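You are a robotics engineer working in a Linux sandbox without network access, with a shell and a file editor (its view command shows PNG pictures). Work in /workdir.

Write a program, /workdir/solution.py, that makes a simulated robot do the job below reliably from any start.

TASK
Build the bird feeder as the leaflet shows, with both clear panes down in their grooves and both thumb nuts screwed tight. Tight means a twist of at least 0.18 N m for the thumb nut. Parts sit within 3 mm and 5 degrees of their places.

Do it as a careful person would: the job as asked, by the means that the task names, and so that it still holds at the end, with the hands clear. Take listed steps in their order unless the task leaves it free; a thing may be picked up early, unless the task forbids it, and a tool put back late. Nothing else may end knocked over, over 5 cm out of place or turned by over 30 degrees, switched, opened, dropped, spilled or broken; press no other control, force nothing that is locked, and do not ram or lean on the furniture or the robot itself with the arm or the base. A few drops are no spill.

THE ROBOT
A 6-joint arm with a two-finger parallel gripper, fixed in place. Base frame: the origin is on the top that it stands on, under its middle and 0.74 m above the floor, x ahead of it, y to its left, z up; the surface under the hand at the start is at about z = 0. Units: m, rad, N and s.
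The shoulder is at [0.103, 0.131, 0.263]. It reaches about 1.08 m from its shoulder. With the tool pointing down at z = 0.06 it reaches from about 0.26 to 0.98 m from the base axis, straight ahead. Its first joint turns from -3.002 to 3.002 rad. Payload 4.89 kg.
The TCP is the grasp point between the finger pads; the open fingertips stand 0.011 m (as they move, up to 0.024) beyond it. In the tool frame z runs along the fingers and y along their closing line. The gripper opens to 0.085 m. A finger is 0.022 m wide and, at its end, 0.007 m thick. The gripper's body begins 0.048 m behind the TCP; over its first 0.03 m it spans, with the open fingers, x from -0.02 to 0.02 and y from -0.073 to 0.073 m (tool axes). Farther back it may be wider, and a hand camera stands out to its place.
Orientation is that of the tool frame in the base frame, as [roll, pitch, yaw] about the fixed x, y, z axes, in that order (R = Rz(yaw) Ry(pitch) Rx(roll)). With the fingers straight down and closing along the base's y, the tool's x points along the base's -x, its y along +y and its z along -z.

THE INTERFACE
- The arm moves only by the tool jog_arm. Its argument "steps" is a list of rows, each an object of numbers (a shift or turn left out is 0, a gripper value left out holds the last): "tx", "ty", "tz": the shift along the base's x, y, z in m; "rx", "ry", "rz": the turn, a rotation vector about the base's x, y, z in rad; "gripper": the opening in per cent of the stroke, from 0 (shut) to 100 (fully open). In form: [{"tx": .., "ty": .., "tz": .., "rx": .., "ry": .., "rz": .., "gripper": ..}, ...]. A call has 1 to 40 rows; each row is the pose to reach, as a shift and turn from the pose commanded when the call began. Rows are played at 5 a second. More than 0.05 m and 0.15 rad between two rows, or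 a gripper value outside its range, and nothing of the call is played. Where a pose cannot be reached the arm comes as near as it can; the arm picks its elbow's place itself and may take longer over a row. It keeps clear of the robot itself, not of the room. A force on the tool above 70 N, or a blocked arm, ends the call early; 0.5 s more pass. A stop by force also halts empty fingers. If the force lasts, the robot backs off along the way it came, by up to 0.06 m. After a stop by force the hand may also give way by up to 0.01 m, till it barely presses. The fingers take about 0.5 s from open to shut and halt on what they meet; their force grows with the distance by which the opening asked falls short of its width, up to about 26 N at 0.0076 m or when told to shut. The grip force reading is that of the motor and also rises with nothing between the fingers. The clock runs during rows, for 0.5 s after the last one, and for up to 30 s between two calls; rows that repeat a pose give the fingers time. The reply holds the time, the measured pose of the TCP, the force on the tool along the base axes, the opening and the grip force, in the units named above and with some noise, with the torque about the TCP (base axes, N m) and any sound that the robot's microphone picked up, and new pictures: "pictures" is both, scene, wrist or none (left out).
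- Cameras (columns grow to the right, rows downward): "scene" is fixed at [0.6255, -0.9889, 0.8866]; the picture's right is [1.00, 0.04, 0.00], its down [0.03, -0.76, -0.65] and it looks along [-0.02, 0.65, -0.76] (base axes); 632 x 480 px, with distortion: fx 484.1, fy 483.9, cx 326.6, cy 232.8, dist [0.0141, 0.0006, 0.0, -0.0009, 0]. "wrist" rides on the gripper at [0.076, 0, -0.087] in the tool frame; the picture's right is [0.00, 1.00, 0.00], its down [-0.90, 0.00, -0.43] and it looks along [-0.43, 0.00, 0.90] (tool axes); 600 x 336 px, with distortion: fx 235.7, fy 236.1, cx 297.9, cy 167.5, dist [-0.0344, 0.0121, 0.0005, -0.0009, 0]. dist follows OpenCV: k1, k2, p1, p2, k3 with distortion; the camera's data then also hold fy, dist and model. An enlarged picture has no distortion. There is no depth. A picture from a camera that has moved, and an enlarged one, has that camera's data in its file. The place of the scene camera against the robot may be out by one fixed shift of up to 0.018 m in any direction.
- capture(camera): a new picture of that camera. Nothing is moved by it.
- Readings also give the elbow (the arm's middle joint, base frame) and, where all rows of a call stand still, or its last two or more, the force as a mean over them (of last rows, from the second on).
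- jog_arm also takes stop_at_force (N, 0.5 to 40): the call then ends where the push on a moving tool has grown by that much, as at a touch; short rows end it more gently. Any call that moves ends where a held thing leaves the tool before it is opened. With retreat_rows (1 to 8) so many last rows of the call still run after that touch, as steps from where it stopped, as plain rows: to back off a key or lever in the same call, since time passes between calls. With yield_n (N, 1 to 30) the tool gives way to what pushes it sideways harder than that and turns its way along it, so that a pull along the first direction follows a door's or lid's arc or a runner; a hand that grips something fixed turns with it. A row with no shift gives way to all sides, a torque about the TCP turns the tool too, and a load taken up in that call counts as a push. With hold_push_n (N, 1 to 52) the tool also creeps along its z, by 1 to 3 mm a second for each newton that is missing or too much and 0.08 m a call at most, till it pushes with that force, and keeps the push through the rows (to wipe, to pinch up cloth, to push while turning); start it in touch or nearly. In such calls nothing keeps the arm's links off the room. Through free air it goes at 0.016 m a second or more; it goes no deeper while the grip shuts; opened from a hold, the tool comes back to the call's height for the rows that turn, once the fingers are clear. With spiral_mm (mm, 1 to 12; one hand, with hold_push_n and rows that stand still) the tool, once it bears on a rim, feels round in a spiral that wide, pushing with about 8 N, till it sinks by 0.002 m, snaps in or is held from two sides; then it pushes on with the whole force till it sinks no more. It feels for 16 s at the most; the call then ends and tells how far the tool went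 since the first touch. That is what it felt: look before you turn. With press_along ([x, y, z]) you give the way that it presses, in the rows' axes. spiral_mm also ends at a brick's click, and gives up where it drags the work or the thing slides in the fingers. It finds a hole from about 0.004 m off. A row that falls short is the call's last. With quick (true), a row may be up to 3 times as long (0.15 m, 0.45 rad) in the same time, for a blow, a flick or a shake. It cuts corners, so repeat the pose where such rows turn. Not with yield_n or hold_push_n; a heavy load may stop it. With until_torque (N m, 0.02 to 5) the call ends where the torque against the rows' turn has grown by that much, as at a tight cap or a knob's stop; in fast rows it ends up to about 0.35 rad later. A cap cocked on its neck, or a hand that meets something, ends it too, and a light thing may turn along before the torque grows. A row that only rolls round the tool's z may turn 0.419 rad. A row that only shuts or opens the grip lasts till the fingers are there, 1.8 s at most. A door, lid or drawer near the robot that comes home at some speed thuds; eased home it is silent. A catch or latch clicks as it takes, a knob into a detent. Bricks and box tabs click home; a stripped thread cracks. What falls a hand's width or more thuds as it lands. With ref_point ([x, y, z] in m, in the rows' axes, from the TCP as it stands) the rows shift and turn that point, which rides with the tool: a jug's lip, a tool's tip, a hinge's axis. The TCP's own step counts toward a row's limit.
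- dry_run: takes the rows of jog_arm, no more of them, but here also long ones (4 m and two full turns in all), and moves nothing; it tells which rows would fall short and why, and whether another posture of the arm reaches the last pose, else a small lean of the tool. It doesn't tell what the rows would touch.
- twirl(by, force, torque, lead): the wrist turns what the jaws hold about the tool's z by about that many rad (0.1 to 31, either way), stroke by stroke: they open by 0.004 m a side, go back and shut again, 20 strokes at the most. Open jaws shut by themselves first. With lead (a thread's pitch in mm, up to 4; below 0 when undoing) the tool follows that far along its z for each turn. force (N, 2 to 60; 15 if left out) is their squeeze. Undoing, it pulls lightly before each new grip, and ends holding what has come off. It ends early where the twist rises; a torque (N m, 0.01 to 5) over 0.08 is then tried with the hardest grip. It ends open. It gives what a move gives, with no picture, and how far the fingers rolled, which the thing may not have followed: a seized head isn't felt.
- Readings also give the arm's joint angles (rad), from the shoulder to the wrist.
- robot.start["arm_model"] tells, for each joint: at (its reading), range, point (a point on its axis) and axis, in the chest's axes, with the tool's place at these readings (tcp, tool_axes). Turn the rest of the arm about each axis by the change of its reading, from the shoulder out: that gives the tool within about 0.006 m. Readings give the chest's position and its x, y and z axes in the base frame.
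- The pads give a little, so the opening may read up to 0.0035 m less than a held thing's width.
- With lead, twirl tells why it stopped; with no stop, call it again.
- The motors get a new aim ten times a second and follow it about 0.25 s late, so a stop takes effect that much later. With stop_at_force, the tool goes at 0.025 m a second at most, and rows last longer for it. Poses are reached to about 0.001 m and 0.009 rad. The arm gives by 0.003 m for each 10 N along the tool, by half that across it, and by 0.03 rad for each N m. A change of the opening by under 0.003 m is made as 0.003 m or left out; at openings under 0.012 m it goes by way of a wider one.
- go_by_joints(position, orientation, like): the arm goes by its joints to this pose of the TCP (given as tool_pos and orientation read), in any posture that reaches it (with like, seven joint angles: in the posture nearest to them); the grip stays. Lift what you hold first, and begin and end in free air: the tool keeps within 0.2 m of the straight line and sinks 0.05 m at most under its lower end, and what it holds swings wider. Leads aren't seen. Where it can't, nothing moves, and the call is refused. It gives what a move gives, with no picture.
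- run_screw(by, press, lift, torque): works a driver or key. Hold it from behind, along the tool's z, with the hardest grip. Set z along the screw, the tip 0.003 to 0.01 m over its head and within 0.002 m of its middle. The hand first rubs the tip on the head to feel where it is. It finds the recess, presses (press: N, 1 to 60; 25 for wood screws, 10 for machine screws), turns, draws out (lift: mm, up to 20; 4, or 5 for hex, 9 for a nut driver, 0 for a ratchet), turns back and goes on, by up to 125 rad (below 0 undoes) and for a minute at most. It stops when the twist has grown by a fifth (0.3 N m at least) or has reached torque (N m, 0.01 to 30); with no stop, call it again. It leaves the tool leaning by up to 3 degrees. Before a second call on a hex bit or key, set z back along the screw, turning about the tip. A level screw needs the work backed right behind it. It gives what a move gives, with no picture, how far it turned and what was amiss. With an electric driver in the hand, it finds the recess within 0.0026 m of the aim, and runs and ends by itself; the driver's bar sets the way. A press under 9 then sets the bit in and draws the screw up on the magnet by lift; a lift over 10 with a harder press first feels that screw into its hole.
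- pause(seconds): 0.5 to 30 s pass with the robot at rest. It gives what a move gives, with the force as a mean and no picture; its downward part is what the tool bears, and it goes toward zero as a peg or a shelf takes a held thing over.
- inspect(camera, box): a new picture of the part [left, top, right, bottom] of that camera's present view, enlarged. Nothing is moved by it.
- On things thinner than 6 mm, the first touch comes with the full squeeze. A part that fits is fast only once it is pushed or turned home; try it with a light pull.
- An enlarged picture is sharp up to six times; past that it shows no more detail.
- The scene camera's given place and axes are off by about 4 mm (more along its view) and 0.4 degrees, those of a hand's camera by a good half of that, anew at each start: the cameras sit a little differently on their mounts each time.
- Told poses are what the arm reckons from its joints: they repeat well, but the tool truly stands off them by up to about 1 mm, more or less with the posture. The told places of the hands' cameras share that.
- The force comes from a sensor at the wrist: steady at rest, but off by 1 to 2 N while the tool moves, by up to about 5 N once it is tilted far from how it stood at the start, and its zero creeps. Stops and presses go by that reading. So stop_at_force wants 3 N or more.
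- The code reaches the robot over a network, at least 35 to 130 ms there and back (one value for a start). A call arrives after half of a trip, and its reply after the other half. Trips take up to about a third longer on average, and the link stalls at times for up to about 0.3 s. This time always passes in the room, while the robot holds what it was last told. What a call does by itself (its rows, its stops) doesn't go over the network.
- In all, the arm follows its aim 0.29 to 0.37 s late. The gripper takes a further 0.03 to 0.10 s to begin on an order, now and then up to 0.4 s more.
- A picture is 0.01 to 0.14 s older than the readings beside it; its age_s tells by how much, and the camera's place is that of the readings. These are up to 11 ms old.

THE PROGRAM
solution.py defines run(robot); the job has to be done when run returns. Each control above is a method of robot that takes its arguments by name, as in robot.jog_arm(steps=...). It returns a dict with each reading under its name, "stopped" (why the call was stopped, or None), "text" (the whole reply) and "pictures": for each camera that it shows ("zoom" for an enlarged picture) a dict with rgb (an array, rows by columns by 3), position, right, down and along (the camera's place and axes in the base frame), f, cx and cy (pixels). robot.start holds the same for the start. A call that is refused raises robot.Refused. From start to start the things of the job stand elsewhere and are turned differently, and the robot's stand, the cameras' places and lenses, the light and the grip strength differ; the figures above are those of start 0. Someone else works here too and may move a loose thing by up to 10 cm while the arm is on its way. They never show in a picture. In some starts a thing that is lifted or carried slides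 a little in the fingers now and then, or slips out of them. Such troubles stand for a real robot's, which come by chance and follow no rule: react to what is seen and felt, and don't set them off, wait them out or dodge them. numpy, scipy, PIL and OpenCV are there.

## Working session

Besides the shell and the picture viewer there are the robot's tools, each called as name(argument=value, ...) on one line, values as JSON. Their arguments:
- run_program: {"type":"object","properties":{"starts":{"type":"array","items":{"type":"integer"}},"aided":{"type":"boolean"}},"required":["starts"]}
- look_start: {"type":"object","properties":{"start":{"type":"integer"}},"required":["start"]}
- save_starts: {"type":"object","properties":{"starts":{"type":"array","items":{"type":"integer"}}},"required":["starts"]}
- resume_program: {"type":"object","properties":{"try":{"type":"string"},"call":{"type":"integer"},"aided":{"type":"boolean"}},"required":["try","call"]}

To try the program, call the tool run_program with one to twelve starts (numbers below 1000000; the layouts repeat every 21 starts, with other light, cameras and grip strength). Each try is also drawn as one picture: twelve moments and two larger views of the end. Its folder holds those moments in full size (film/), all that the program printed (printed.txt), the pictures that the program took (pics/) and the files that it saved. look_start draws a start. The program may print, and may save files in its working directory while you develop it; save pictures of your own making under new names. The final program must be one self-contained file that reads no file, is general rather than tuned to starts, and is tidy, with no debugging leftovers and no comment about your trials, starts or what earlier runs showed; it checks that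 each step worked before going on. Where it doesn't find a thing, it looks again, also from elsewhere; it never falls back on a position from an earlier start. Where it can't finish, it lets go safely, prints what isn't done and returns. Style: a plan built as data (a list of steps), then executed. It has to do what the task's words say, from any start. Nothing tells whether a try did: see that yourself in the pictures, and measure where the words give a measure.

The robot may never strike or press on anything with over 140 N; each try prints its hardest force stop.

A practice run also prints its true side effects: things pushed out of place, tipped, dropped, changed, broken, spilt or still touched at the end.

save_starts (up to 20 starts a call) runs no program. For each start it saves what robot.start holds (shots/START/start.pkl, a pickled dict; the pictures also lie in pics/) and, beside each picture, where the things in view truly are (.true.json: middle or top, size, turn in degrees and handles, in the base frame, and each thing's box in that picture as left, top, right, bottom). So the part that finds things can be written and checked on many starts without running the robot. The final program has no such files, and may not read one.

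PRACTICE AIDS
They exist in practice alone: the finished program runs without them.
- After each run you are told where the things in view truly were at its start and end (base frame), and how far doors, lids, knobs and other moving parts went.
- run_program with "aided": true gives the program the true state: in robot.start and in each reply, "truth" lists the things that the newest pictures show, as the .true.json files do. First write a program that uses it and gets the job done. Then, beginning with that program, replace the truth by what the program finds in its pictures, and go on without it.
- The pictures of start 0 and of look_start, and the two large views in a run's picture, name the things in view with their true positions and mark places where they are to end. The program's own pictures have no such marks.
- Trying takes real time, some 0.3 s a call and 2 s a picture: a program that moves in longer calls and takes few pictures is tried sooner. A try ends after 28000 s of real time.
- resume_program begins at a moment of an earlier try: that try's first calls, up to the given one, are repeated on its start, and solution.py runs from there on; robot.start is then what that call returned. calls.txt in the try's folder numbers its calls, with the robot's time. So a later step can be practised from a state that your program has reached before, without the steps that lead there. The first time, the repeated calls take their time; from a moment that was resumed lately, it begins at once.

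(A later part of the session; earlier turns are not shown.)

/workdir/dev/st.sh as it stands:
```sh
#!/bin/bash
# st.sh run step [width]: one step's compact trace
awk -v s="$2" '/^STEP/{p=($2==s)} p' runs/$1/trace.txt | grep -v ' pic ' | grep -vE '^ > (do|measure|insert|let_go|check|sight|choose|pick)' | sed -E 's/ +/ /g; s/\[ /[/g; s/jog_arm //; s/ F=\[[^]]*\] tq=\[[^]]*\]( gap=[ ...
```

run_program(starts=[43,45,47,49,51,53,55,56,57,58,59,61], aided=true)

```text
start 43: the program ran to its end; ended at 1025 s after 469 calls; force stops 0; side effects: none; picture: runs/025_start43/film.png
truly, at the start (base frame, m): feeder floor middle [0.556, -0.264, 0.085], turned -46.0 degrees; gable middle [0.381, -0.084, 0.061], turned -158.0 degrees; hopper pane middle [0.299, -0.118, 0.044], turned -68.0 degrees; perch middle [0.429, -0.451, 0.02], turned -34.0 degrees; suet peg middle [0.634, -0.572, 0.045], turned -14.0 degrees; suet roll middle [0.763, -0.684, 0.023], turned -32.0 degrees; water dish middle [0.235, -0.182, 0.017], turned -32.0 degrees; sealing washer middle [0.641, -0.698, 0.005], turned -20.0 degrees; gable middle [0.434, -0.063, 0.061], turned -158.0 degrees; hopper pane middle [0.336, -0.103, 0.044], turned -68.0 degrees; perch middle [0.454, -0.415, 0.02], turned -34.0 degrees; suet peg middle [0.645, -0.526, 0.045], turned -14.0 degrees; suet roll middle [0.514, -0.547, 0.023], turned -48.0 degrees; water dish middle [0.178, -0.249, 0.017], turned -83.0 degrees; sealing washer middle [0.313, -0.411, 0.005], turned 94.0 degrees; seed wedge middle [0.28, -0.331, 0.013], turned -75.0 degrees
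truly, at the end (base frame, m): feeder floor middle [0.555, -0.262, 0.085], turned -46.0 degrees; gable middle [0.507, -0.211, 0.073], turned -46.0 degrees; hopper pane middle [0.53, -0.288, 0.068], turned -46.0 degrees; perch middle [0.494, -0.321, 0.036], turned -46.0 degrees; suet peg middle [0.434, -0.2, 0.046], turned -11.0 degrees; suet roll middle [0.435, -0.201, 0.041], turned -21.0 degrees; water dish middle [0.611, -0.385, 0.023], turned -14.0 degrees; sealing washer middle [0.507, -0.212, 0.152], turned -9.0 degrees; gable middle [0.604, -0.313, 0.073], turned 134.0 degrees; perch middle [0.617, -0.203, 0.036], turned -46.0 degrees; suet peg middle [0.676, -0.323, 0.046], turned -14.0 degrees; suet roll middle [0.676, -0.323, 0.041], turned -28.0 degrees; water dish middle [0.5, -0.139, 0.023], turned -45.0 degrees; sealing washer middle [0.604, -0.313, 0.152], turned 121.0 degrees; feeder roof middle [0.556, -0.262, 0.119], turned -46.0 degrees; thumb nut middle [0.604, -0.312, 0.165], turned 24.0 degrees
left [] t=1025

start 45: the program ran to its end; ended at 1011 s after 456 calls; force stops 0; side effects: none; picture: runs/025_start45/film.png
truly, at the start (base frame, m): feeder floor middle [0.565, -0.273, 0.085], turned -40.0 degrees; gable middle [0.385, -0.077, 0.061], turned -143.0 degrees; hopper pane middle [0.314, -0.13, 0.044], turned -53.0 degrees; perch middle [0.405, -0.459, 0.02], turned -37.0 degrees; suet peg middle [0.482, -0.547, 0.045], turned -48.0 degrees; suet roll middle [0.848, -0.667, 0.023], turned 37.0 degrees; water dish middle [0.269, -0.199, 0.017], turned -16.0 degrees; sealing washer middle [0.772, -0.595, 0.005], turned 8.0 degrees; gable middle [0.431, -0.043, 0.061], turned -143.0 degrees; hopper pane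 middle [0.346, -0.106, 0.044], turned -53.0 degrees; perch middle [0.431, -0.423, 0.02], turned -37.0 degrees; suet peg middle [0.518, -0.515, 0.045], turned -48.0 degrees; suet roll middle [0.72, -0.704, 0.023], turned 177.0 degrees; water dish middle [0.294, 0.005, 0.017], turned -50.0 degrees; sealing washer middle [0.593, -0.535, 0.005], turned 120.0 degrees; seed wedge middle [0.328, -0.278, 0.013], turned -34.0 degrees
truly, at the end (base frame, m): feeder floor middle [0.564, -0.272, 0.085], turned -39.0 degrees; gable middle [0.618, -0.316, 0.073], turned 141.0 degrees; perch middle [0.51, -0.337, 0.036], turned -39.0 degrees; suet peg middle [0.437, -0.225, 0.046], turned -41.0 degrees; suet roll middle [0.437, -0.225, 0.041], turned 100.0 degrees; water dish middle [0.634, -0.388, 0.023], turned 15.0 degrees; sealing washer middle [0.51, -0.228, 0.152], turned 140.0 degrees; gable middle [0.51, -0.228, 0.073], turned -39.0 degrees; perch middle [0.618, -0.206, 0.036], turned -39.0 degrees; suet peg middle [0.691, -0.318, 0.046], turned -24.0 degrees; suet roll middle [0.691, -0.318, 0.041], turned -168.0 degrees; water dish middle [0.494, -0.155, 0.023], turned -93.0 degrees; sealing washer middle [0.617, -0.316, 0.152], turned 137.0 degrees; feeder roof middle [0.564, -0.272, 0.119], turned -39.0 degrees; thumb nut middle [0.51, -0.227, 0.165], turned 28.0 degrees; thumb nut middle [0.618, -0.316, 0.165], turned 162.0 degrees
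left [] t=1011

start 47: the program ran to its end; ended at 1118 s after 523 calls; force stops 0; side effects: none; picture: runs/025_start47/film.png
truly, at the start (base frame, m): feeder floor middle [0.268, 0.533, 0.085], turned 56.0 degrees; gable middle [0.069, 0.337, 0.061], turned -38.0 degrees; hopper pane middle [0.138, 0.282, 0.044], turned 52.0 degrees; perch middle [0.483, 0.404, 0.02], turned 47.0 degrees; suet peg middle [0.578, 0.504, 0.045], turned 39.0 degrees; suet roll middle [0.704, 0.769, 0.023], turned 143.0 degrees; water dish middle [0.239, 0.21, 0.017], turned -11.0 degrees; sealing washer middle [0.518, 0.614, 0.005], turned 57.0 degrees; gable middle [0.024, 0.372, 0.061], turned -38.0 degrees; hopper pane middle [0.107, 0.306, 0.044], turned 52.0 degrees; perch middle [0.451, 0.434, 0.02], turned 47.0 degrees; suet peg middle [0.548, 0.542, 0.045], turned 39.0 degrees; suet roll middle [0.684, 0.628, 0.023], turned 101.0 degrees; water dish middle [0.332, 0.243, 0.017], turned 176.0 degrees; sealing washer middle [0.74, 0.693, 0.005], turned 122.0 degrees; seed wedge middle [0.301, 0.325, 0.013], turned 45.0 degrees
truly, at the end (base frame, m): feeder floor middle [0.266, 0.532, 0.085], turned 56.0 degrees; gable middle [0.306, 0.59, 0.073], turned -124.0 degrees; hopper pane middle [0.296, 0.512, 0.068], turned 56.0 degrees; perch middle [0.337, 0.484, 0.036], turned 56.0 degrees; suet peg middle [0.232, 0.401, 0.046], turned 60.0 degrees; suet roll middle [0.233, 0.402, 0.041], turned -106.0 degrees; water dish middle [0.157, 0.452, 0.023], turned -5.0 degrees; sealing washer middle [0.306, 0.59, 0.152], turned 73.0 degrees; gable middle [0.227, 0.474, 0.073], turned 56.0 degrees; perch middle [0.196, 0.58, 0.036], turned 56.0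 degrees; suet peg middle [0.301, 0.663, 0.046], turned 57.0 degrees; suet roll middle [0.301, 0.663, 0.041], turned 124.0 degrees; water dish middle [0.376, 0.613, 0.023], turned -148.0 degrees; sealing washer middle [0.227, 0.474, 0.152], turned 139.0 degrees; seed wedge middle [0.266, 0.533, 0.031], turned 56.0 degrees; feeder roof middle [0.267, 0.532, 0.119], turned -124.0 degrees
Trouble with the roof: the roof left the fingers
Trouble with the thumb nut: the thumb nut left the fingers
left [] t=1118

start 49: the program ran to its end; ended at 999 s after 461 calls; force stops 0; side effects: none; picture: runs/025_start49/film.png
truly, at the start (base frame, m): feeder floor middle [0.519, -0.328, 0.085], turned -42.0 degrees; gable middle [0.351, -0.044, 0.061], turned -127.0 degrees; hopper pane middle [0.297, -0.115, 0.044], turned -37.0 degrees; perch middle [0.375, -0.49, 0.02], turned -31.0 degrees; suet peg middle [0.447, -0.584, 0.045], turned -55.0 degrees; suet roll middle [0.541, -0.665, 0.023], turned 5.0 degrees; water dish middle [0.16, -0.329, 0.017], turned 178.0 degrees; sealing washer middle [0.616, -0.773, 0.005], turned -12.0 degrees; gable middle [0.385, 0.001, 0.061], turned -127.0 degrees; hopper pane middle [0.321, -0.083, 0.044], turned -37.0 degrees; perch middle [0.397, -0.452, 0.02], turned -31.0 degrees; suet peg middle [0.486, -0.557, 0.045], turned -55.0 degrees; suet roll middle [0.668, -0.73, 0.023], turned 53.0 degrees; water dish middle [0.253, -0.201, 0.017], turned -27.0 degrees; sealing washer middle [0.67, -0.469, 0.005], turned -88.0 degrees; seed wedge middle [0.288, -0.309, 0.013], turned -54.0 degrees
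truly, at the end (base frame, m): feeder floor middle [0.517, -0.326, 0.085], turned -43.0 degrees; gable middle [0.569, -0.374, 0.073], turned 138.0 degrees; perch middle [0.46, -0.389, 0.036], turned -43.0 degrees; suet peg middle [0.393, -0.272, 0.046], turned -47.0 degrees; suet roll middle [0.642, -0.38, 0.041], turned 28.0 degrees; water dish middle [0.453, -0.206, 0.023], turned -127.0 degrees; sealing washer middle [0.466, -0.279, 0.152], turned -11.0 degrees; gable middle [0.465, -0.279, 0.073], turned -43.0 degrees; hopper pane middle [0.494, -0.354, 0.068], turned -42.0 degrees; perch middle [0.575, -0.263, 0.036], turned -43.0 degrees; suet peg middle [0.642, -0.379, 0.046], turned -28.0 degrees; suet roll middle [0.392, -0.272, 0.041], turned -146.0 degrees; water dish middle [0.581, -0.445, 0.023], turned -33.0 degrees; sealing washer middle [0.569, -0.373, 0.152], turned -90.0 degrees; seed wedge middle [0.518, -0.326, 0.031], turned -43.0 degrees; feeder roof middle [0.518, -0.326, 0.119], turned -43.0 degrees
left [] t=999

start 51: the program ran to its end; ended at 1018 s after 477 calls; force stops 0; side effects: none; picture: runs/025_start51/film.png
truly, at the start (base frame, m): feeder floor middle [0.573, -0.311, 0.085], turned -39.0 degrees; gable middle [0.35, -0.056, 0.061], turned -106.0 degrees; hopper pane middle [0.325, -0.141, 0.044], turned -16.0 degrees; perch middle [0.453, -0.478, 0.02], turned -46.0 degrees; suet peg middle [0.535, -0.564, 0.045], turned -46.0 degrees; suet roll middle [0.713, -0.772, 0.023], turned -162.0 degrees; water dish middle [0.276, -0.368, 0.017], turned 85.0 degrees; sealing washer middle [0.373, -0.481, 0.005], turned 149.0 degrees; gable middle [0.366, -0.002, 0.061], turned -106.0 degrees;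 hopper pane middle [0.336, -0.103, 0.044], turned -16.0 degrees; perch middle [0.484, -0.448, 0.02], turned -46.0 degrees; suet peg middle [0.57, -0.53, 0.045], turned -46.0 degrees; suet roll middle [0.86, -0.668, 0.023], turned -106.0 degrees; water dish middle [0.243, -0.209, 0.017], turned 40.0 degrees; sealing washer middle [0.726, -0.452, 0.005], turned -127.0 degrees; seed wedge middle [0.379, -0.352, 0.013], turned -57.0 degrees
truly, at the end (base frame, m): feeder floor middle [0.572, -0.309, 0.085], turned -40.0 degrees; gable middle [0.626, -0.354, 0.073], turned 140.0 degrees; perch middle [0.518, -0.375, 0.036], turned -40.0 degrees; suet peg middle [0.444, -0.262, 0.046], turned -36.0 degrees; suet roll middle [0.445, -0.262, 0.041], turned -148.0 degrees; water dish middle [0.642, -0.426, 0.023], turned 109.0 degrees; sealing washer middle [0.518, -0.265, 0.152], turned 174.0 degrees; gable middle [0.518, -0.265, 0.073], turned -40.0 degrees; hopper pane middle [0.549, -0.337, 0.068], turned -39.0 degrees; perch middle [0.626, -0.244, 0.036], turned -39.0 degrees; suet peg middle [0.699, -0.356, 0.046], turned -22.0 degrees; suet roll middle [0.699, -0.357, 0.041], turned -165.0 degrees; water dish middle [0.502, -0.194, 0.023], turned 52.0 degrees; sealing washer middle [0.626, -0.354, 0.152], turned -121.0 degrees; seed wedge middle [0.572, -0.309, 0.031], turned -40.0 degrees; feeder roof middle [0.572, -0.309, 0.119], turned -39.0 degrees
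left [] t=1018

start 53: the program ran to its end; ended at 2079 s after 1027 calls; force stops 0; side effects: none; picture: runs/025_start53/film.png
truly, at the start (base frame, m): feeder floor middle [0.576, -0.26, 0.085], turned -45.0 degrees; gable middle [0.405, -0.055, 0.061], turned -148.0 degrees; hopper pane middle [0.33, -0.102, 0.044], turned -58.0 degrees; perch middle [0.408, -0.449, 0.02], turned -41.0 degrees; suet peg middle [0.513, -0.505, 0.045], turned -55.0 degrees; suet roll middle [0.648, -0.586, 0.023], turned 117.0 degrees; water dish middle [0.213, -0.235, 0.017], turned -136.0 degrees; sealing washer middle [0.691, -0.754, 0.005], turned 139.0 degrees; gable middle [0.453, -0.025, 0.061], turned -148.0 degrees; hopper pane middle [0.364, -0.081, 0.044], turned -58.0 degrees; perch middle [0.437, -0.416, 0.02], turned -41.0 degrees; suet peg middle [0.553, -0.478, 0.045], turned -55.0 degrees; suet roll middle [0.722, -0.67, 0.023], turned -147.0 degrees; water dish middle [0.253, -0.172, 0.017], turned -31.0 degrees; sealing washer middle [0.573, -0.666, 0.005], turned -90.0 degrees; seed wedge middle [0.292, -0.32, 0.013], turned -3.0 degrees
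truly, at the end (base frame, m): feeder floor middle [0.576, -0.259, 0.085], turned -45.0 degrees; gable middle [0.527, -0.21, 0.073], turned -45.0 degrees; perch middle [0.516, -0.319, 0.036], turned -45.0 degrees; suet peg middle [0.453, -0.201, 0.046], turned -44.0 degrees; suet roll middle [0.699, -0.317, 0.041], turned 103.0 degrees; sealing washer middle [0.526, -0.21, 0.152], turned 157.0 degrees; gable middle [0.626, -0.308, 0.073], turned 135.0 degrees; perch middle [0.636, -0.199, 0.036], turned -45.0 degrees; suet peg middle [0.7, -0.271, 0.024], turned -42.0 degrees; suet roll middle [0.454, -0.201, 0.041], turned -148.0 degrees; water dish middle [0.635, -0.381, 0.023], turned -6.0 degrees; sealing washer middle [0.626, -0.308, 0.152], turned -74.0 degrees; feeder roof middle [0.577, -0.259, 0.119], turned 136.0 degrees; thumb nut middle [0.526, -0.21, 0.165], turned -171.0 degrees; thumb nut middle [0.626, -0.308, 0.165], turned -117.0 degrees; leaflet middle [0.772, -0.089, 0.133], turned -51.0 degrees
Trouble with the suet roll: the suet roll sits askew in the fingers
Trouble with the suet roll: the arm stopped: it fell short of its aim
Trouble with the suet roll: the suet roll sits askew in the fingers
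Trouble with the suet roll: the arm stopped: it fell short of its aim
Trouble with the thumb nut: the thumb nut left the fingers
Trouble with the suet peg: the fingers shut to 0 mm instead of on the suet peg
Trouble with the suet peg: the fingers shut to 0 mm instead of on the suet peg
Trouble with the suet peg: the fingers shut to 0 mm instead of on the suet peg
Trouble with the suet peg: the fingers shut to 0 mm instead of on the suet peg
Trouble with the suet peg: the fingers met something on their way to the suet peg
Trouble with the suet peg: the fingers shut to 0 mm instead of on the suet peg
Trouble with the suet peg: the fingers shut to 0 mm instead of on the suet peg
Trouble with the suet peg: the fingers met something on their way to the suet peg
Stopped: the suet peg can't be put in its place
left [5] t=2079

start 55: the program ran to its end; ended at 1159 s after 535 calls; force stops 0; side effects: none; picture: runs/025_start55/film.png
truly, at the start (base frame, m): feeder floor middle [0.542, -0.256, 0.085], turned -39.0 degrees; gable middle [0.303, -0.126, 0.061], turned -133.0 degrees; hopper pane middle [0.242, -0.191, 0.044], turned -43.0 degrees; perch middle [0.408, -0.431, 0.02], turned -54.0 degrees; suet peg middle [0.514, -0.559, 0.045], turned -81.0 degrees; suet roll middle [0.693, -0.631, 0.023], turned -159.0 degrees; water dish middle [0.233, -0.305, 0.017], turned -30.0 degrees; sealing washer middle [0.809, -0.363, 0.005], turned 12.0 degrees; gable middle [0.341, -0.084, 0.061], turned -133.0 degrees; hopper pane middle [0.27, -0.162, 0.044], turned -43.0 degrees; perch middle [0.444, -0.405, 0.02], turned -54.0 degrees; suet peg middle [0.562, -0.551, 0.045], turned -81.0 degrees; suet roll middle [0.843, -0.703, 0.023],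 turned -164.0 degrees; water dish middle [0.361, 0.072, 0.017], turned -38.0 degrees; sealing washer middle [0.628, -0.494, 0.005], turned -54.0 degrees; seed wedge middle [0.316, -0.326, 0.013], turned 38.0 degrees
truly, at the end (base frame, m): feeder floor middle [0.54, -0.254, 0.085], turned -39.0 degrees; gable middle [0.486, -0.209, 0.073], turned -39.0 degrees; perch middle [0.486, -0.319, 0.036], turned -39.0 degrees; suet peg middle [0.413, -0.207, 0.046], turned -66.0 degrees; suet roll middle [0.667, -0.3, 0.041], turned -145.0 degrees; water dish middle [0.61, -0.369, 0.023], turned 17.0 degrees; sealing washer middle [0.486, -0.209, 0.152], turned 3.0 degrees; gable middle [0.594, -0.298, 0.073], turned 140.0 degrees; perch middle [0.594, -0.188, 0.036], turned -39.0 degrees; suet peg middle [0.667, -0.3, 0.046], turned -60.0 degrees; suet roll middle [0.414, -0.206, 0.041], turned -93.0 degrees; water dish middle [0.469, -0.137, 0.023], turned -70.0 degrees; sealing washer middle [0.594, -0.297, 0.152], turned -48.0 degrees; feeder roof middle [0.54, -0.253, 0.119], turned 140.0 degrees; thumb nut middle [0.486, -0.209, 0.165], turned -55.0 degrees; thumb nut middle [0.594, -0.298, 0.165], turned -29.0 degrees
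left [] t=1159

start 56: the program ran to its end; ended at 940 s after 446 calls; force stops 0; side effects: none; picture: runs/025_start56/film.png
truly, at the start (base frame, m): feeder floor middle [0.443, -0.357, 0.085], turned -46.0 degrees; gable middle [0.282, -0.15, 0.061], turned -131.0 degrees; hopper pane middle [0.224, -0.217, 0.044], turned -41.0 degrees; perch middle [0.339, -0.515, 0.02], turned -44.0 degrees; suet peg middle [0.424, -0.61, 0.045], turned -39.0 degrees; suet roll middle [0.649, -0.687, 0.023], turned -12.0 degrees; water dish middle [0.16, -0.262, 0.017], turned -109.0 degrees; sealing washer middle [0.613, -0.63, 0.005], turned -134.0 degrees; gable middle [0.319, -0.107, 0.061], turned -131.0 degrees; hopper pane middle [0.25, -0.187, 0.044], turned -41.0 degrees; perch middle [0.37, -0.483, 0.02], turned -44.0 degrees; suet peg middle [0.454, -0.572, 0.045], turned -39.0 degrees; suet roll middle [0.676, -0.805, 0.023], turned -73.0 degrees; sealing washer middle [0.483, -0.64, 0.005], turned -40.0 degrees; seed wedge middle [0.244, -0.398, 0.013], turned -52.0 degrees; feeder roof middle [0.719, -0.552, 0.029], turned 43.0 degrees
truly, at the end (base frame, m): feeder floor middle [0.443, -0.355, 0.085], turned -47.0 degrees; gable middle [0.491, -0.406, 0.073], turned 133.0 degrees; hopper pane middle [0.417, -0.38, 0.068], turned -47.0 degrees; perch middle [0.381, -0.413, 0.036], turned -47.0 degrees; suet peg middle [0.323, -0.292, 0.046], turned -30.0 degrees; suet roll middle [0.563, -0.417, 0.041], turned -6.0 degrees; water dish middle [0.499, -0.479, 0.023], turned -92.0 degrees; sealing washer middle [0.395, -0.305, 0.152], turned -139.0 degrees; gable middle [0.395, -0.304, 0.073], turned -46.0 degrees; perch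 middle [0.505, -0.297, 0.036], turned -47.0 degrees; suet peg middle [0.563, -0.417, 0.046], turned -13.0 degrees; suet roll middle [0.323, -0.293, 0.041], turned 56.0 degrees; water dish middle [0.388, -0.231, 0.023], turned 179.0 degrees; sealing washer middle [0.49, -0.406, 0.152], turned -31.0 degrees; seed wedge middle [0.444, -0.354, 0.031], turned -47.0 degrees; feeder roof middle [0.444, -0.355, 0.119], turned 133.0 degrees
left [] t=940

start 57: the program ran to its end; ended at 1012 s after 490 calls; force stops 0; side effects: none; picture: runs/025_start57/film.png
truly, at the start (base frame, m): feeder floor middle [0.525, -0.285, 0.085], turned -41.0 degrees; gable middle [0.34, -0.099, 0.061], turned -139.0 degrees; hopper pane middle [0.273, -0.157, 0.044], turned -49.0 degrees; perch middle [0.403, -0.441, 0.02], turned -47.0 degrees; suet peg middle [0.497, -0.564, 0.045], turned -17.0 degrees; suet roll middle [0.68, -0.601, 0.023], turned 47.0 degrees; water dish middle [0.406, 0.029, 0.017], turned -91.0 degrees; sealing washer middle [0.551, -0.649, 0.005], turned -155.0 degrees; gable middle [0.383, -0.061, 0.061], turned -139.0 degrees; hopper pane middle [0.303, -0.131, 0.044], turned -49.0 degrees; perch middle [0.435, -0.411, 0.02], turned -47.0 degrees; suet peg middle [0.511, -0.518, 0.045], turned -17.0 degrees; suet roll middle [0.622, -0.52, 0.023], turned 3.0 degrees; water dish middle [0.201, -0.247, 0.017], turned -8.0 degrees; sealing washer middle [0.738, -0.679, 0.005], turned -18.0 degrees; seed wedge middle [0.297, -0.31, 0.013], turned -81.0 degrees
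truly, at the end (base frame, m): feeder floor middle [0.524, -0.283, 0.085], turned -41.0 degrees; gable middle [0.577, -0.329, 0.073], turned 139.0 degrees; perch middle [0.468, -0.347, 0.036], turned -41.0 degrees; suet peg middle [0.398, -0.233, 0.046], turned -13.0 degrees; suet roll middle [0.398, -0.233, 0.041], turned 49.0 degrees; water dish middle [0.457, -0.165, 0.023], turned -143.0 degrees; sealing washer middle [0.577, -0.33, 0.152], turned -133.0 degrees; gable middle [0.471, -0.237, 0.073], turned -41.0 degrees; perch middle [0.58, -0.22, 0.036], turned -41.0 degrees; suet peg middle [0.649, -0.334, 0.046], turned 9.0 degrees; suet roll middle [0.65, -0.334, 0.041], turned 20.0 degrees; water dish middle [0.59, -0.402, 0.023], turned 6.0 degrees; sealing washer middle [0.472, -0.237, 0.152], turned 145.0 degrees; feeder roof middle [0.524, -0.284, 0.119], turned -41.0 degrees; thumb nut middle [0.471, -0.237, 0.165], turned 123.0 degrees; thumb nut middle [0.576, -0.33, 0.165], turned 53.0 degrees
left [] t=1012

start 58: the program ran to its end; ended at 1069 s after 485 calls; force stops 0; side effects: none; picture: runs/025_start58/film.png
truly, at the start (base frame, m): feeder floor middle [0.558, -0.323, 0.085], turned -46.0 degrees; gable middle [0.412, -0.115, 0.061], turned -152.0 degrees; hopper pane middle [0.334, -0.157, 0.044], turned -62.0 degrees; perch middle [0.415, -0.478, 0.02], turned -44.0 degrees; suet peg middle [0.509, -0.551, 0.045], turned -50.0 degrees; suet roll middle [0.67, -0.714, 0.023], turned 29.0 degrees; water dish middle [0.184, -0.187, 0.017], turned -175.0 degrees; sealing washer middle [0.928, -0.597, 0.005], turned 59.0 degrees; gable middle [0.463, -0.088, 0.061], turned -152.0 degrees; hopper pane middle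 [0.369, -0.138, 0.044], turned -62.0 degrees; perch middle [0.445, -0.446, 0.02], turned -44.0 degrees; suet peg middle [0.546, -0.52, 0.045], turned -50.0 degrees; suet roll middle [0.631, -0.6, 0.023], turned -178.0 degrees; water dish middle [0.254, -0.052, 0.017], turned -73.0 degrees; sealing washer middle [0.677, -0.252, 0.005], turned -41.0 degrees; seed wedge middle [0.326, -0.327, 0.013], turned 167.0 degrees
truly, at the end (base frame, m): feeder floor middle [0.557, -0.321, 0.085], turned -46.0 degrees; gable middle [0.509, -0.271, 0.073], turned -47.0 degrees; hopper pane middle [0.531, -0.347, 0.068], turned -46.0 degrees; perch middle [0.496, -0.38, 0.036], turned -46.0 degrees; suet peg middle [0.436, -0.26, 0.046], turned -33.0 degrees; suet roll middle [0.436, -0.26, 0.041], turned 34.0 degrees; water dish middle [0.613, -0.446, 0.023], turned 166.0 degrees; sealing washer middle [0.509, -0.271, 0.152], turned 33.0 degrees; gable middle [0.605, -0.372, 0.073], turned 134.0 degrees; perch middle [0.618, -0.263, 0.036], turned -46.0 degrees; suet peg middle [0.678, -0.383, 0.046], turned -42.0 degrees; suet roll middle [0.678, -0.383, 0.041], turned -166.0 degrees; water dish middle [0.501, -0.198, 0.023], turned -110.0 degrees; sealing washer middle [0.605, -0.373, 0.152], turned 16.0 degrees; seed wedge middle [0.556, -0.322, 0.031], turned 134.0 degrees; feeder roof middle [0.558, -0.322, 0.119], turned 134.0 degrees
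left [] t=1069

start 59: the program ran to its end; ended at 1168 s after 552 calls; force stops 0; side effects: none; picture: runs/025_start59/film.png
truly, at the start (base frame, m): feeder floor middle [0.254, 0.544, 0.085], turned 44.0 degrees; gable middle [0.055, 0.329, 0.061], turned -67.0 degrees; hopper pane middle [0.089, 0.247, 0.044], turned 23.0 degrees; perch middle [0.431, 0.423, 0.02], turned 37.0 degrees; suet peg middle [0.562, 0.539, 0.045], turned 76.0 degrees; suet roll middle [0.661, 0.645, 0.023], turned 150.0 degrees; water dish middle [0.258, 0.229, 0.017], turned -93.0 degrees; sealing washer middle [0.64, 0.717, 0.005], turned 91.0 degrees; gable middle [0.033, 0.381, 0.061], turned -67.0 degrees; hopper pane middle [0.074, 0.284, 0.044], turned 23.0 degrees; perch middle [0.404, 0.458, 0.02], turned 37.0 degrees; suet peg middle [0.515, 0.551, 0.045], turned 76.0 degrees; suet roll middle [0.503, 0.674, 0.023], turned 107.0 degrees; water dish middle [0.198, 0.149, 0.017], turned 18.0 degrees; sealing washer middle [0.467, 0.618, 0.005], turned 110.0 degrees; seed wedge middle [0.363, 0.321, 0.013], turned -36.0 degrees
truly, at the end (base frame, m): feeder floor middle [0.254, 0.542, 0.085], turned 44.0 degrees; gable middle [0.204, 0.494, 0.073], turned 45.0 degrees; hopper pane middle [0.279, 0.516, 0.068], turned 44.0 degrees; perch middle [0.313, 0.482, 0.036], turned 44.0 degrees; suet peg middle [0.193, 0.421, 0.046], turned 97.0 degrees; suet roll middle [0.193, 0.421, 0.041], turned 169.0 degrees; water dish middle [0.378, 0.599, 0.023], turned -77.0 degrees; sealing washer middle [0.204, 0.494, 0.152], turned -123.0 degrees; gable middle [0.304, 0.591, 0.073], turned -136.0 degrees; perch middle [0.195, 0.603, 0.036], turned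 44.0 degrees; suet peg middle [0.315, 0.663, 0.046], turned 99.0 degrees; suet roll middle [0.315, 0.663, 0.041], turned 118.0 degrees; water dish middle [0.131, 0.486, 0.023], turned 101.0 degrees; sealing washer middle [0.304, 0.59, 0.152], turned 130.0 degrees; feeder roof middle [0.254, 0.542, 0.119], turned 44.0 degrees; thumb nut middle [0.304, 0.591, 0.165], turned 143.0 degrees
left [] t=1168

start 61: the program ran to its end; ended at 1152 s after 543 calls; force stops 0; side effects: none; picture: runs/025_start61/film.png
truly, at the start (base frame, m): feeder floor middle [0.551, -0.315, 0.085], turned -44.0 degrees; gable middle [0.332, -0.142, 0.061], turned -124.0 degrees; hopper pane middle [0.283, -0.216, 0.044], turned -34.0 degrees; perch middle [0.389, -0.469, 0.02], turned -20.0 degrees; suet peg middle [0.505, -0.567, 0.045], turned -82.0 degrees; suet roll middle [0.609, -0.68, 0.023], turned -55.0 degrees; water dish middle [0.194, -0.273, 0.017], turned -48.0 degrees; sealing washer middle [0.48, -0.645, 0.005], turned -120.0 degrees; gable middle [0.364, -0.095, 0.061], turned -124.0 degrees; hopper pane middle [0.305, -0.182, 0.044], turned -34.0 degrees; perch middle [0.404, -0.427, 0.02], turned -20.0 degrees; suet peg middle [0.552, -0.561, 0.045], turned -82.0 degrees; suet roll middle [0.786, -0.76, 0.023], turned -45.0 degrees; water dish middle [0.432, -0.007, 0.017], turned 50.0 degrees; sealing washer middle [0.675, -0.655, 0.005], turned -93.0 degrees; seed wedge middle [0.258, -0.375, 0.013], turned -59.0 degrees
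truly, at the end (base frame, m): feeder floor middle [0.549, -0.313, 0.085], turned -44.0 degrees; gable middle [0.6, -0.362, 0.073], turned 136.0 degrees; perch middle [0.49, -0.374, 0.036], turned -44.0 degrees; suet peg middle [0.426, -0.256, 0.046], turned -78.0 degrees; suet roll middle [0.672, -0.37, 0.041], turned -42.0 degrees; water dish middle [0.488, -0.192, 0.023], turned -7.0 degrees; sealing washer middle [0.6, -0.362, 0.152], turned -94.0 degrees; gable middle [0.499, -0.265, 0.073], turned -44.0 degrees; perch middle [0.608, -0.252, 0.036], turned -44.0 degrees; suet peg middle [0.673, -0.37, 0.046], turned -73.0 degrees; suet roll middle [0.427, -0.255, 0.041], turned 71.0 degrees; water dish middle [0.61, -0.435, 0.023], turned 30.0 degrees; sealing washer middle [0.499, -0.264, 0.152], turned -76.0 degrees; feeder roof middle [0.55, -0.313, 0.119], turned -44.0 degrees; thumb nut middle [0.499, -0.264, 0.165], turned -107.0 degrees; thumb nut middle [0.6, -0.362, 0.165], turned 111.0 degrees
left [] t=1152
```

```bash
cd /workdir; python3 dev/sum.py $(ls runs | grep ^025) | cut -c1-260
```

```text
== 025_start43 cpu ['36']
  5 suet peg call 138 t=214 |c 0.0 |si 0.87 |hand 0.97 |fl 0.80 ov 0.85 |feel 0 |ck 0.94 off 1.8
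  6 suet peg call 159 t=240 |c 0.0 |si 0.88 |hand 0.98 0.95 |fl 0.78 ov 0.83 |feel 1 |ck 0.94 off 1.5
  12 pane call 310 t=476 |c 1.5 |si 0.48 |hand 0.88 |fl 0.76 ov 0.77 |feel 0 |ck 0.99 off 0.4 > shows
  14 washer call 367 t=560 |c 0.0 |si 0.94 |hand 0.76 |fl 0.57 ov 0.80 |feel 0 |ck 0.92 off 0.6
  16 thumb nut call 410 t=625 |c 0.0 |si 0.94 |hand 0.92 |fl 0.65 ov 0.84 |feel 0 |ck 0.85 off 0.7
  17 thumb nut call 434 t=814 |c 0.0 |si 0.82 |hand 0.91 |fl 0.66 ov 0.77 |feel 0 |ck 0.87 off 0.8
== 025_start45 cpu ['36']
  12 pane call 306 t=482 |c 0.8 |si 0.89 |hand 0.93 1.0 |fl 0.81 ov 0.81 |feel 0 |ck 1.00 off 0.3
  15 washer call 375 t=576 |c 2.8 |si 0.96 |hand 0.68 |fl 0.80 ov 0.84 |feel 0 |ck 0.98 off 0.8
== 025_start47 cpu ['32']
  0 seed wedge call 28 t=34 |c 2.0 1.3 |si 0.2 1.0 |hand 0.98 |fl 0.85 ov 0.76 |feel 0 |ck 0.96 off 0.7 sight gone seed wedge
  5 suet peg call 156 t=248 |c 0.0 |si 0.88 |hand 0.99 |fl 0.81 ov 0.79 |feel 0 |ck 0.94 off 1.6
  6 suet peg call 177 t=277 |c 0.0 |si 0.87 |hand 0.99 0.95 |fl 0.83 ov 0.76 |feel 1 |ck 0.93 off 1.5
  13 roof call 337 t=532 |c 0.1 0.1 |si 0.92 0.92 |hand 0.95 |fl 0.81 ov 0.82 |feel 0 |ck 0.94 off 0.5 advance: the roof left the fingers
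  16 thumb nut call 438 t=682 |c 0.0 |si 0.87 |hand 0.96 |fl 0.68 ov 0.82 |feel 0 |ck 0.88 off 0.5
  17 thumb nut call 462 t=869 |c 1.5 0.0 |si 0.89 0.86 |hand 0.93 |fl 0.79 ov 0.84 |feel 0 |ck 0.90 off 0.6 advance: the thumb nut left the fingers
== 025_start49 cpu ['36']
  11 pane call 269 t=420 |c 1.9 |si 0.76 |hand 0.9 0.89 0.9 |fl 0.79 ov 0.69 |feel 0 |ck 0.98 off 0.5
  13 roof call 323 t=497 |c 2.2 |si 0.95 |hand 0.87 0.88 0.87 0.92 |fl 0.00 ov 0.79 |feel 1 |ck 0.90 off 0.8
== 025_start51 cpu ['34', '8']
  5 suet peg call 135 t=203 |c 0.0 |si 0.89 |hand 0.98 |fl 0.84 ov 0.74 |feel 0 |ck 0.93 off 1.6
  7 suet roll call 177 t=257 |c 4.7 2.5 |si 0.13 0.96 |hand 0.86 |fl 0.83 ov 0.73 |feel 0 |ck 0.94 off 1.0 sight gone suet roll
  13 roof call 343 t=525 |c 0.3 |si 0.98 0.89 |hand 0.94 |fl 0.96 ov 0.76 |feel 0 |ck 0.88 off 0.6 > drag
== 025_start53 cpu ['34', '9', '24', '9', '24', '10', '24', '8', '19', '13', '13', '9', '18', '9', '23', '8', '11']
  5 suet peg call 138 t=208 |c 0.0 |si 0.88 |hand 0.96 0.94 |fl 0.78 ov 0.84 |feel 1 |ck 0.94 off 1.2
  7 suet roll call 185 t=268 |c 0.0 0.0 0.0 |si 0.95 0.96 0.95 |hand 0.55 0.76 0.77 0.87 0.95 0.94 0.76 0.81 0.78 0.85 0.69 0.83 0.93 0.93 0.84 0.76 0.73 0.82 0.87 0.89 |fl 0.74 ov 0.73 |feel 12 |ck 0.93 off 0.7 measure: the suet roll sits askew in the fingers
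  13 roof call 501 t=786 |c 3.4 |si 0.88 |hand 0.91 |fl 0.00 ov 0.77 |feel 0 |ck 0.89 off 0.4
  14 washer call 524 t=818 |c 0.0 |si 0.95 |hand 0.79 0.88 |fl 0.76 ov 0.78 |feel 1 |ck 0.91 off 0.6
  17 thumb nut call 597 t=1075 |c 0.0 2.1 6.2 4.5 4.6 |si 0.83 0.59 0.52 0.87 0.65 |hand 0.67 0.67 0.73 |fl 0.72 ov 0.84 |feel 0 |ck 0.88 off 8.3 > shows > shows advance: the thumb nut left the fingers
  5 suet peg call 734 t=1426 |c 8.9 9.3 9.4 9.6 11.9 10.9 9.7 9.4 13.5 |si 0.62 0.7 0.75 0.65 0.7 0.73 0.77 0.62 0.74 |hand |fl 0.64 ov 0.00 |feel 0 |ck 0.00 off 9.0 pick: the fingers shut to 0 mm instead of on the suet peg pick: the fingers shut to 0 mm inste
== 025_start55 cpu ['33']
  6 suet peg call 196 t=303 |c 0.0 |si 0.95 |hand 0.98 |fl 0.75 ov 0.75 |feel 0 |ck 0.91 off 2.1 > shows
  8 suet roll call 252 t=393 |c 6.1 |si 0.81 |hand 0.82 |fl 0.77 ov 0.94 |feel 0 |ck 0.82 off 1.8
  12 pane call 355 t=563 |c 1.9 |si 0.56 |hand 0.93 |fl 0.78 ov 0.79 |feel 0 |ck 1.00 off 0.2 > shows
  13 roof call 390 t=617 |c 1.3 |si 0.98 0.91 |hand 0.94 |fl 0.93 ov 0.81 |feel 0 |ck 0.93 off 0.4 > drag
  16 thumb nut call 467 t=731 |c 0.0 |si 0.91 |hand 0.99 |fl 0.65 ov 0.82 |feel 0 |ck 0.95 off 1.6
  17 thumb nut call 492 t=930 |c 2.0 |si 0.84 |hand 0.87 |fl 0.66 ov 0.75 |feel 0 |ck 0.93 off 7.7
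== 025_start56 cpu ['36']
  5 suet peg call 137 t=201 |c 0.0 |si 0.9 |hand 0.98 |fl 0.84 ov 0.78 |feel 0 |ck 0.93 off 1.6
  6 suet peg call 158 t=227 |c 0.0 |si 0.91 |hand 1.0 |fl 0.86 ov 0.76 |feel 0 |ck 0.94 off 1.6
  14 washer call 334 t=486 |c 0.0 |si 0.97 |hand 0.76 0.94 |fl 0.83 ov 0.84 |feel 1 |ck 0.97 off 0.7
  15 washer call 360 t=517 |c 0.0 |si 0.98 |hand 0.77 0.94 |fl 0.84 ov 0.79 |feel 1 |ck 0.84 off 0.6
== 025_start57 cpu ['37']
  2 perch call 71 t=116 |c 0.1 |si 0.9 |hand 0.88 |fl 0.74 ov 0.76 |feel 0 |ck 0.94 off 1.8
  13 roof call 325 t=484 |c 2.5 |si 0.84 |hand 0.87 0.86 0.87 0.86 0.87 0.86 0.87 0.85 |fl 0.67 ov 0.73 |feel 1 |ck 0.82 off 0.3
  14 washer call 379 t=546 |c 0.0 |si 0.96 |hand 0.76 |fl 0.58 ov 0.62 |feel 0 |ck 0.85 off 0.8
  17 thumb nut call 448 t=796 |c 3.2 |si 0.89 |hand 0.84 |fl 0.62 ov 0.84 |feel 0 |ck 0.90 off 8.2
== 025_start58 cpu ['36']
  0 seed wedge call 28 t=32 |c 1.4 1.5 |si 0.1 1.0 |hand 0.98 |fl 0.83 ov 0.71 |feel 0 |ck 0.99 off 0.7 sight gone seed wedge
  12 pane call 323 t=516 |c 0.0 |si 0.67 |hand 0.91 0.89 0.91 |fl 0.80 ov 0.81 |feel 0 |ck 0.97 off 0.1
  17 thumb nut call 443 t=844 |c 4.9 |si 0.87 |hand 0.87 |fl 0.73 ov 0.84 |feel 0 |ck 0.91 off 7.6
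== 025_start59 cpu ['34']
  0 seed wedge call 28 t=32 |c 1.5 |si 0.83 |hand 0.67 0.74 |fl 0.81 ov 0.40 |feel 1 |ck 0.98 off 0.9
  9 gable call 280 t=435 |c 0.7 |si 0.94 |hand 0.62 |fl 0.82 ov 0.33 |feel 0 |ck 0.92 off 0.5
  10 gable call 303 t=477 |c 0.8 |si 0.93 |hand 0.49 |fl 0.78 ov 0.33 |feel 0 |ck 0.89 off 0.4
  11 pane call 327 t=522 |c 1.8 |si 0.78 |hand 0.77 0.99 0.99 |fl 0.72 ov 0.29 |feel 0 |ck 1.00 off 0.6 > shows
  13 roof call 408 t=638 |c 0.5 |si 0.89 |hand 0.65 |fl 0.95 ov 0.38 |feel 0 |ck 0.89 off 0.4
  15 washer call 451 t=699 |c 2.8 |si 0.97 |hand 0.73 |fl 0.83 ov 0.51 |feel 0 |ck 0.89 off 2.1
  17 thumb nut call 497 t=927 |c 3.0 |si 0.87 |hand 0.79 |fl 0.73 ov 0.56 |feel 0 |ck 0.84 off 8.4 > shows
== 025_start61 cpu ['34']
  5 suet peg call 162 t=260 |c 0.0 |si 0.88 |hand 0.95 0.89 |fl 0.80 ov 0.80 |feel 1 |ck 0.95 off 1.2 > shows
  8 suet roll call 256 t=398 |c 6.3 |si 0.77 |hand 0.79 0.92 |fl 0.73 ov 0.77 |feel 0 |ck 0.79 off 1.3
  10 gable call 305 t=483 |c 0.4 |si 0.88 |hand 0.9 0.93 |fl 0.81 ov 0.72 |feel 0 |ck 0.90 off 0.6
  12 pane call 367 t=576 |c 0.4 |si 0.77 |hand 1.0 0.99 0.99 |fl 0.75 ov 0.79 |feel 0 |ck 1.00 off 0.7 > shows
  13 roof call 411 t=637 |c 2.1 |si 0.89 |hand 0.89 |fl 0.00 ov 0.90 |feel 0 |ck 0.88 off 0.9
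  16 thumb nut call 476 t=734 |c 0.0 |si 0.92 |hand 0.97 |fl 0.68 ov 0.76 |feel 0 |ck 0.94 off 0.6
  17 thumb nut call 500 t=927 |c 2.2 |si 0.77 |hand 0.84 |fl 0.66 ov 0.65 |feel 0 |ck 0.84 off 6.4
```

```bash
cd /workdir; dev/st.sh 025_start53 7 200 | head -90
```

```text
STEP 7 suet roll call 185
 > advance suet roll suet roll c185
 < choose cost 0.0 pinch (0, 0, 30) lean 0 open 62 berth feeder floor
 #188 n=20 d=[194.2 -384.6 -48.9] at [648.5 -587.4 82.3] gap=62.4 g=0 
 fit[sight] suet roll m=0.95 n=450 moved [-0.3 -1.5 -0.3] [0.0, 0.03, -0.0]
 sure? 0.95+0.97 at [648.5 -586.7 -0.3]
 #192 n=2 d=[-0.2 0.6 -0.4] at [648.5 -587.3 82.4] gap=62.4 g=0 
 #193 n=12 stop_a=6 d=[0. 0. -41.] at [648.5 -587. 40.5] gap=62.4 g=0 
 #194 n=2 d=[0. 0. 0.] at [648.5 -586.9 40.6] F=[0.3 0.3 0.5] gap=45.6 g=37 
 #196 n=28 d=[51.4 268.8 99.3] at [699.9 -318.5 142.4] F=[0.2 -3.9 2.4] gap=45.2 g=36 
 fit[refit] feeder floor m=0.74 n=504 moved [-0.9 0.2 -0.1] [-0.03, 0.01, 0.31]
 fit[measure] suet roll m=0.38 n=438 moved [-0.3 0.1 0.2] [0.03, 0.61, 0.0]
 #200 n=3 stop_a=8 d=[-0.1 0.9 6. ] at [699.5 -317. 146.1] F=[0.2 -0.1 0.1] gap=45.2 g=36 
 #201 n=29 stop_a=6 d=[0.1 -0. -78.5] at [700.1 -317.5 89.7] F=[0.5 0. 0.1] gap=45.2 g=36 STOP row 21 (touch)
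 #202 n=12 stop_a=6 d=[-0.2 0.5 -6. ] at [700.3 -316.9 89.8] F=[0.5 -0.7 1. ] gap=45.2 g=37 STOP row 8 (touch)
 fit[refit] feeder floor m=0.76 n=422 moved [0.1 0.1 0.1] [-0.0, 0.01, -0.03]
 fit[measure] suet roll m=0.56 n=479 moved [-0.3 -0. -0.5] [0.23, 0.79, -0.0]
 #206 n=14 hold_p=10 d=[0. 0. 0.] at [701.1 -317.5 88.8] F=[1.4 -1.1 7.8] gap=45.2 g=37 
 #207 n=10 stop_a=10 d=[0. 0. -13.6] at [702.1 -319.7 86.5] F=[-0.1 -0.4 -0.1] gap=45.2 g=37 STOP row 5 (touch)
 #208 n=12 stop_a=10 d=[-1. 2.2 -6. ] at [702. -318.2 84.4] F=[-0.1 -2.1 9. ] gap=45.2 g=36 
 fit[refit] feeder floor m=0.79 n=417 moved [-0.2 0.3 -0.1] [-0.0, 0.04, -0.08]
 fit[measure] suet roll m=0.45 n=476 moved [-0.7 0.5 0.8] [0.11, 1.17, 0.01]
 #212 n=14 hold_p=10 d=[0. 0. 0.] at [701.9 -318.2 82.6] F=[-0.9 -1.1 9.3] gap=45.2 g=37 
 #213 n=9 stop_a=14 d=[0. 0. -9.1] at [702. -317.8 82.6] F=[0.1 -0.6 2. ] gap=45.2 g=36 STOP row 8 (touch)
 #214 n=12 stop_a=14 d=[-0.1 -0.4 -6. ] at [701.9 -317.9 82.6] F=[-2.8 0. 14.3] gap=45.2 g=36 
 fit[refit] feeder floor m=0.77 n=408 moved [-0.1 -0.5 0.1] [-0.03, 0.06, 0.06]
 fit[measure] suet roll m=0.71 n=454 moved [-3. -0. 0.3] [-0.06, 4.32, 0.06]
 ! measure: the suet roll sits askew in the fingers
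 > advance suet roll suet roll c217
 > free_hand 
 #219 n=38 d=[-319.1 -60.3 14.6] at [382.4 -377.4 90.7] F=[0.7 0.1 -0.9] gap=45.2 g=37 
 ! free_hand: the arm stopped: it fell short of its aim
 > advance suet roll suet roll c219
 > free_hand 
 #221 n=11 d=[-57. 87. -21.4] at [325. -291. 69.2] F=[0.7 0.5 -1.1] gap=45.2 g=36 
 #222 n=12 stop_a=6 d=[0.2 0.3 -19. ] at [325.6 -290.8 56.7] F=[1.1 -0.1 -0.5] gap=45.2 g=36 STOP row 9 (touch)
 #223 n=2 d=[0. 0. 0.] at [325.6 -290.8 56.7] gap=57.2 g=0 
 > advance suet roll suet roll c223
 > find_part suet roll 
 #225 n=14 d=[-40.3 39.5 174.2] at [285.4 -250.6 231.3] gap=85.2 g=0 
 #229 n=21 d=[21.7 -111.5 -0.2] at [306.5 -362.6 230.2] gap=85.2 g=0 
 #233 n=24 d=[58.4 46.5 -20.7] at [365.6 -315.6 209.9] gap=85.2 g=0 
 #234 n=14 d=[27.1 27.9 20.9] at [392.1 -287.7 231.2] gap=85.2 g=0 
 > make_out suet roll 
 fit[best_of] suet roll m=0.38 n=410 moved [-0.8 -0.2 3.5] [5.2, -0.07, 0.0]
 fit[best_of] suet roll m=0.21 n=1090 moved [3.2 -0. -0.3] [0.01, -5.04, 0.0]
 fit[best_of] suet roll m=0.96 n=1615 moved [3.3 -0.1 0.5] [-0.59, -5.21, -0.0]
 fit[best_of] suet roll m=0.96 n=1614 moved [-0.2 1.1 1.1] [3.36, 0.18, -0.0]
 fit[best_of] suet roll m=0.96 n=1614 moved [-0. 0. 0.] [-0.0, 0.0, -0.0]
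 fit[best_of] suet roll m=0.95 n=1614 moved [-0. 0. -0.] [0.0, -0.0, 0.0]
 fit[best_of] suet roll m=0.96 n=1614 moved [0. -0. -0.] [0.0, 0.0, 0.0]
 fit[best_of] suet roll m=0.96 n=1614 moved [0. -0. 0.] [-0.0, -0.01, -0.0]
 < make_out m=0.96 c=0.96 n=1614 [328.3 -301.2 0.3] [0.21, -0.22, -39.01]
 sure? 0.96+0.96 at [328.3 -301.2 0.3]
 sure? 0.96+0.96 at [328.3 -301.2 0.3]
 < found [328.2 -301.3 0. ] [0.0, -0.0, 23.68] 
 > advance suet roll suet roll c237
 < choose cost 0.0 pinch (0, 0, 30) lean 0 open 62 berth feeder floor
 #240 n=20 d=[-64.2 -13.3 -149. ] at [327.8 -301. 81.9] gap=62.4 g=0 
 fit[sight] suet roll m=0.96 n=452 moved [0.3 -0.1 -0. ] [0.02, 0.01, -0.0]
 sure? 0.96+0.96 at [328.5 -301.2 -0. ]
 #244 n=2 d=[0.4 -0. -0. ] at [327.8 -301.1 82. ] gap=62.4 g=0 
 #245 n=12 stop_a=6 d=[0. 0. -41.] at [328.6 -301. 40.3] gap=62.4 g=0 
 #246 n=2 d=[0. 0. 0.] at [328.6 -300.9 40.4] F=[-0.1 0.5 0.2] gap=46.0 g=37 
 #248 n=38 d=[327.5 -64.1 61. ] at [655.9 -365.4 102.1] F=[-0.6 -0.8 -0.4] gap=46.0 g=37 
 #249 n=8 d=[43.5 48.8 38.1] at [699.7 -316.5 139.4] F=[0.1 -1. -0.5] gap=46.0 g=37 
 fit[refit] feeder floor m=0.78 n=495 moved [0.2 0.3 -0.1] [-0.02, -0.0, 0.1]
 fit[measure] suet roll m=0.95 n=446 moved [-0.5 -0.1 0.6] [-0.08, -0.06, 0.0]
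 #253 n=3 stop_a=8 d=[0.7 0.1 -5.2] at [700.5 -316.5 134.6] F=[-0.5 -0.5 -0.4] gap=46.0 g=37 
 #254 n=29 stop_a=6 d=[-0. 0. -78.5] at [700.3 -316.8 69.5] F=[0.1 -0.5 0.4] gap=46.0 g=37 STOP row 23 (touch)
 #255 n=12 stop_a=6 d=[-0.1 0.4 -6. ] at [700.5 -316.7 69.3] F=[0. -1. 1.] gap=46.0 g=36 STOP row 8 (touch)
 fit[refit] feeder floor m=0.79 n=392 moved [-0.2 -0.1 -0.1] [-0.01, 0.02, -0.03]
 fit[measure] suet roll m=0.94 n=420 moved [-0.4 0. 0.1] [-0.05, 1.22, -0.0]
 #259 n=14 hold_p=10 d=[0. 0. 0.] at [700.8 -317.3 69. ] F=[1.3 0.6 10.1] gap=46.0 g=37 
 #260 n=10 stop_a=10 d=[0. 0. -12.9] at [702.5 -319.9 63.8] F=[0.4 -0.8 0.6] gap=45.6 g=37 STOP row 9 (touch)
 #261 n=13 stop_a=10 d=[-1.7 2.6 -6. ] at [702.1 -318.9 63.5] F=[0.5 -0.2 1.1] gap=45.6 g=37 STOP row 11 (touch)
 fit[refit] feeder floor m=0.81 n=374 moved [-0.1 0.3 -0.1] [-0.02, 0.02, -0.12]
 fit[measure] suet roll m=0.55 n=392 moved [-2.5 -0.2 0.8] [-0.02, 2.65, 0.0]
 #265 n=14 hold_p=10 d=[0. 0. 0.] at [703.3 -319.6 63.3] F=[-2.7 1.9 9.2] gap=45.6 g=37 
 #266 n=9 stop_a=14 d=[0. 0. -9.5] at [703.2 -319.7 63.3] F=[-0.6 0.5 1.3] gap=45.6 g=37 STOP row 6 (touch)
 #267 n=12 stop_a=14 d=[0.1 0.1 -6. ] at [703.4 -319.7 63.2] F=[-4.5 2.3 13.6] gap=45.6 g=36 
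 fit[refit] feeder floor m=0.85 n=369 moved [0.1 0.1 -0.2] [-0.01, 0.02, 0.09]
 fit[measure] suet roll m=0.77 n=389 moved [0.1 -0. -0.1] [-0.05, -0.07, -0.0]
 #271 n=14 hold_p=10 d=[0. 0. 0.] at [703.5 -319.9 63.2] F=[-2.8 -0.8 8.5] gap=45.6 g=37 
 #272 n=9 d=[0. 0. 73.1] at [703.2 -319. 131.5] F=[0. 0.1 -0.1] gap=45.6 g=36 
 fit[refit] feeder floor m=0.79 n=488 moved [0.2 -0.1 -0.1] [-0.07, 0.04, -0.03]
 fit[measure] suet roll m=0.76 n=444 moved [-0.2 0. -0. ] [0.14, 1.66, 0.01]
 #276 n=4 stop_a=8 d=[-5.7 5.3 -1.7] at [697.4 -313.6 130.3] F=[1.3 -0.7 -0.7] gap=45.6 g=36 
 #277 n=29 stop_a=6 d=[0.1 -0.2 -77.9] at [698.4 -314.8 66.5] F=[1. -1. 0.9] gap=45.6 g=36 STOP row 23 (touch)
 #278 n=12 stop_a=6 d=[-0.7 0.6 -6. ] at [697.5 -314. 66.6] F=[0.9 -0.6 0.9] gap=45.6 g=37 STOP row 9 (touch)
```

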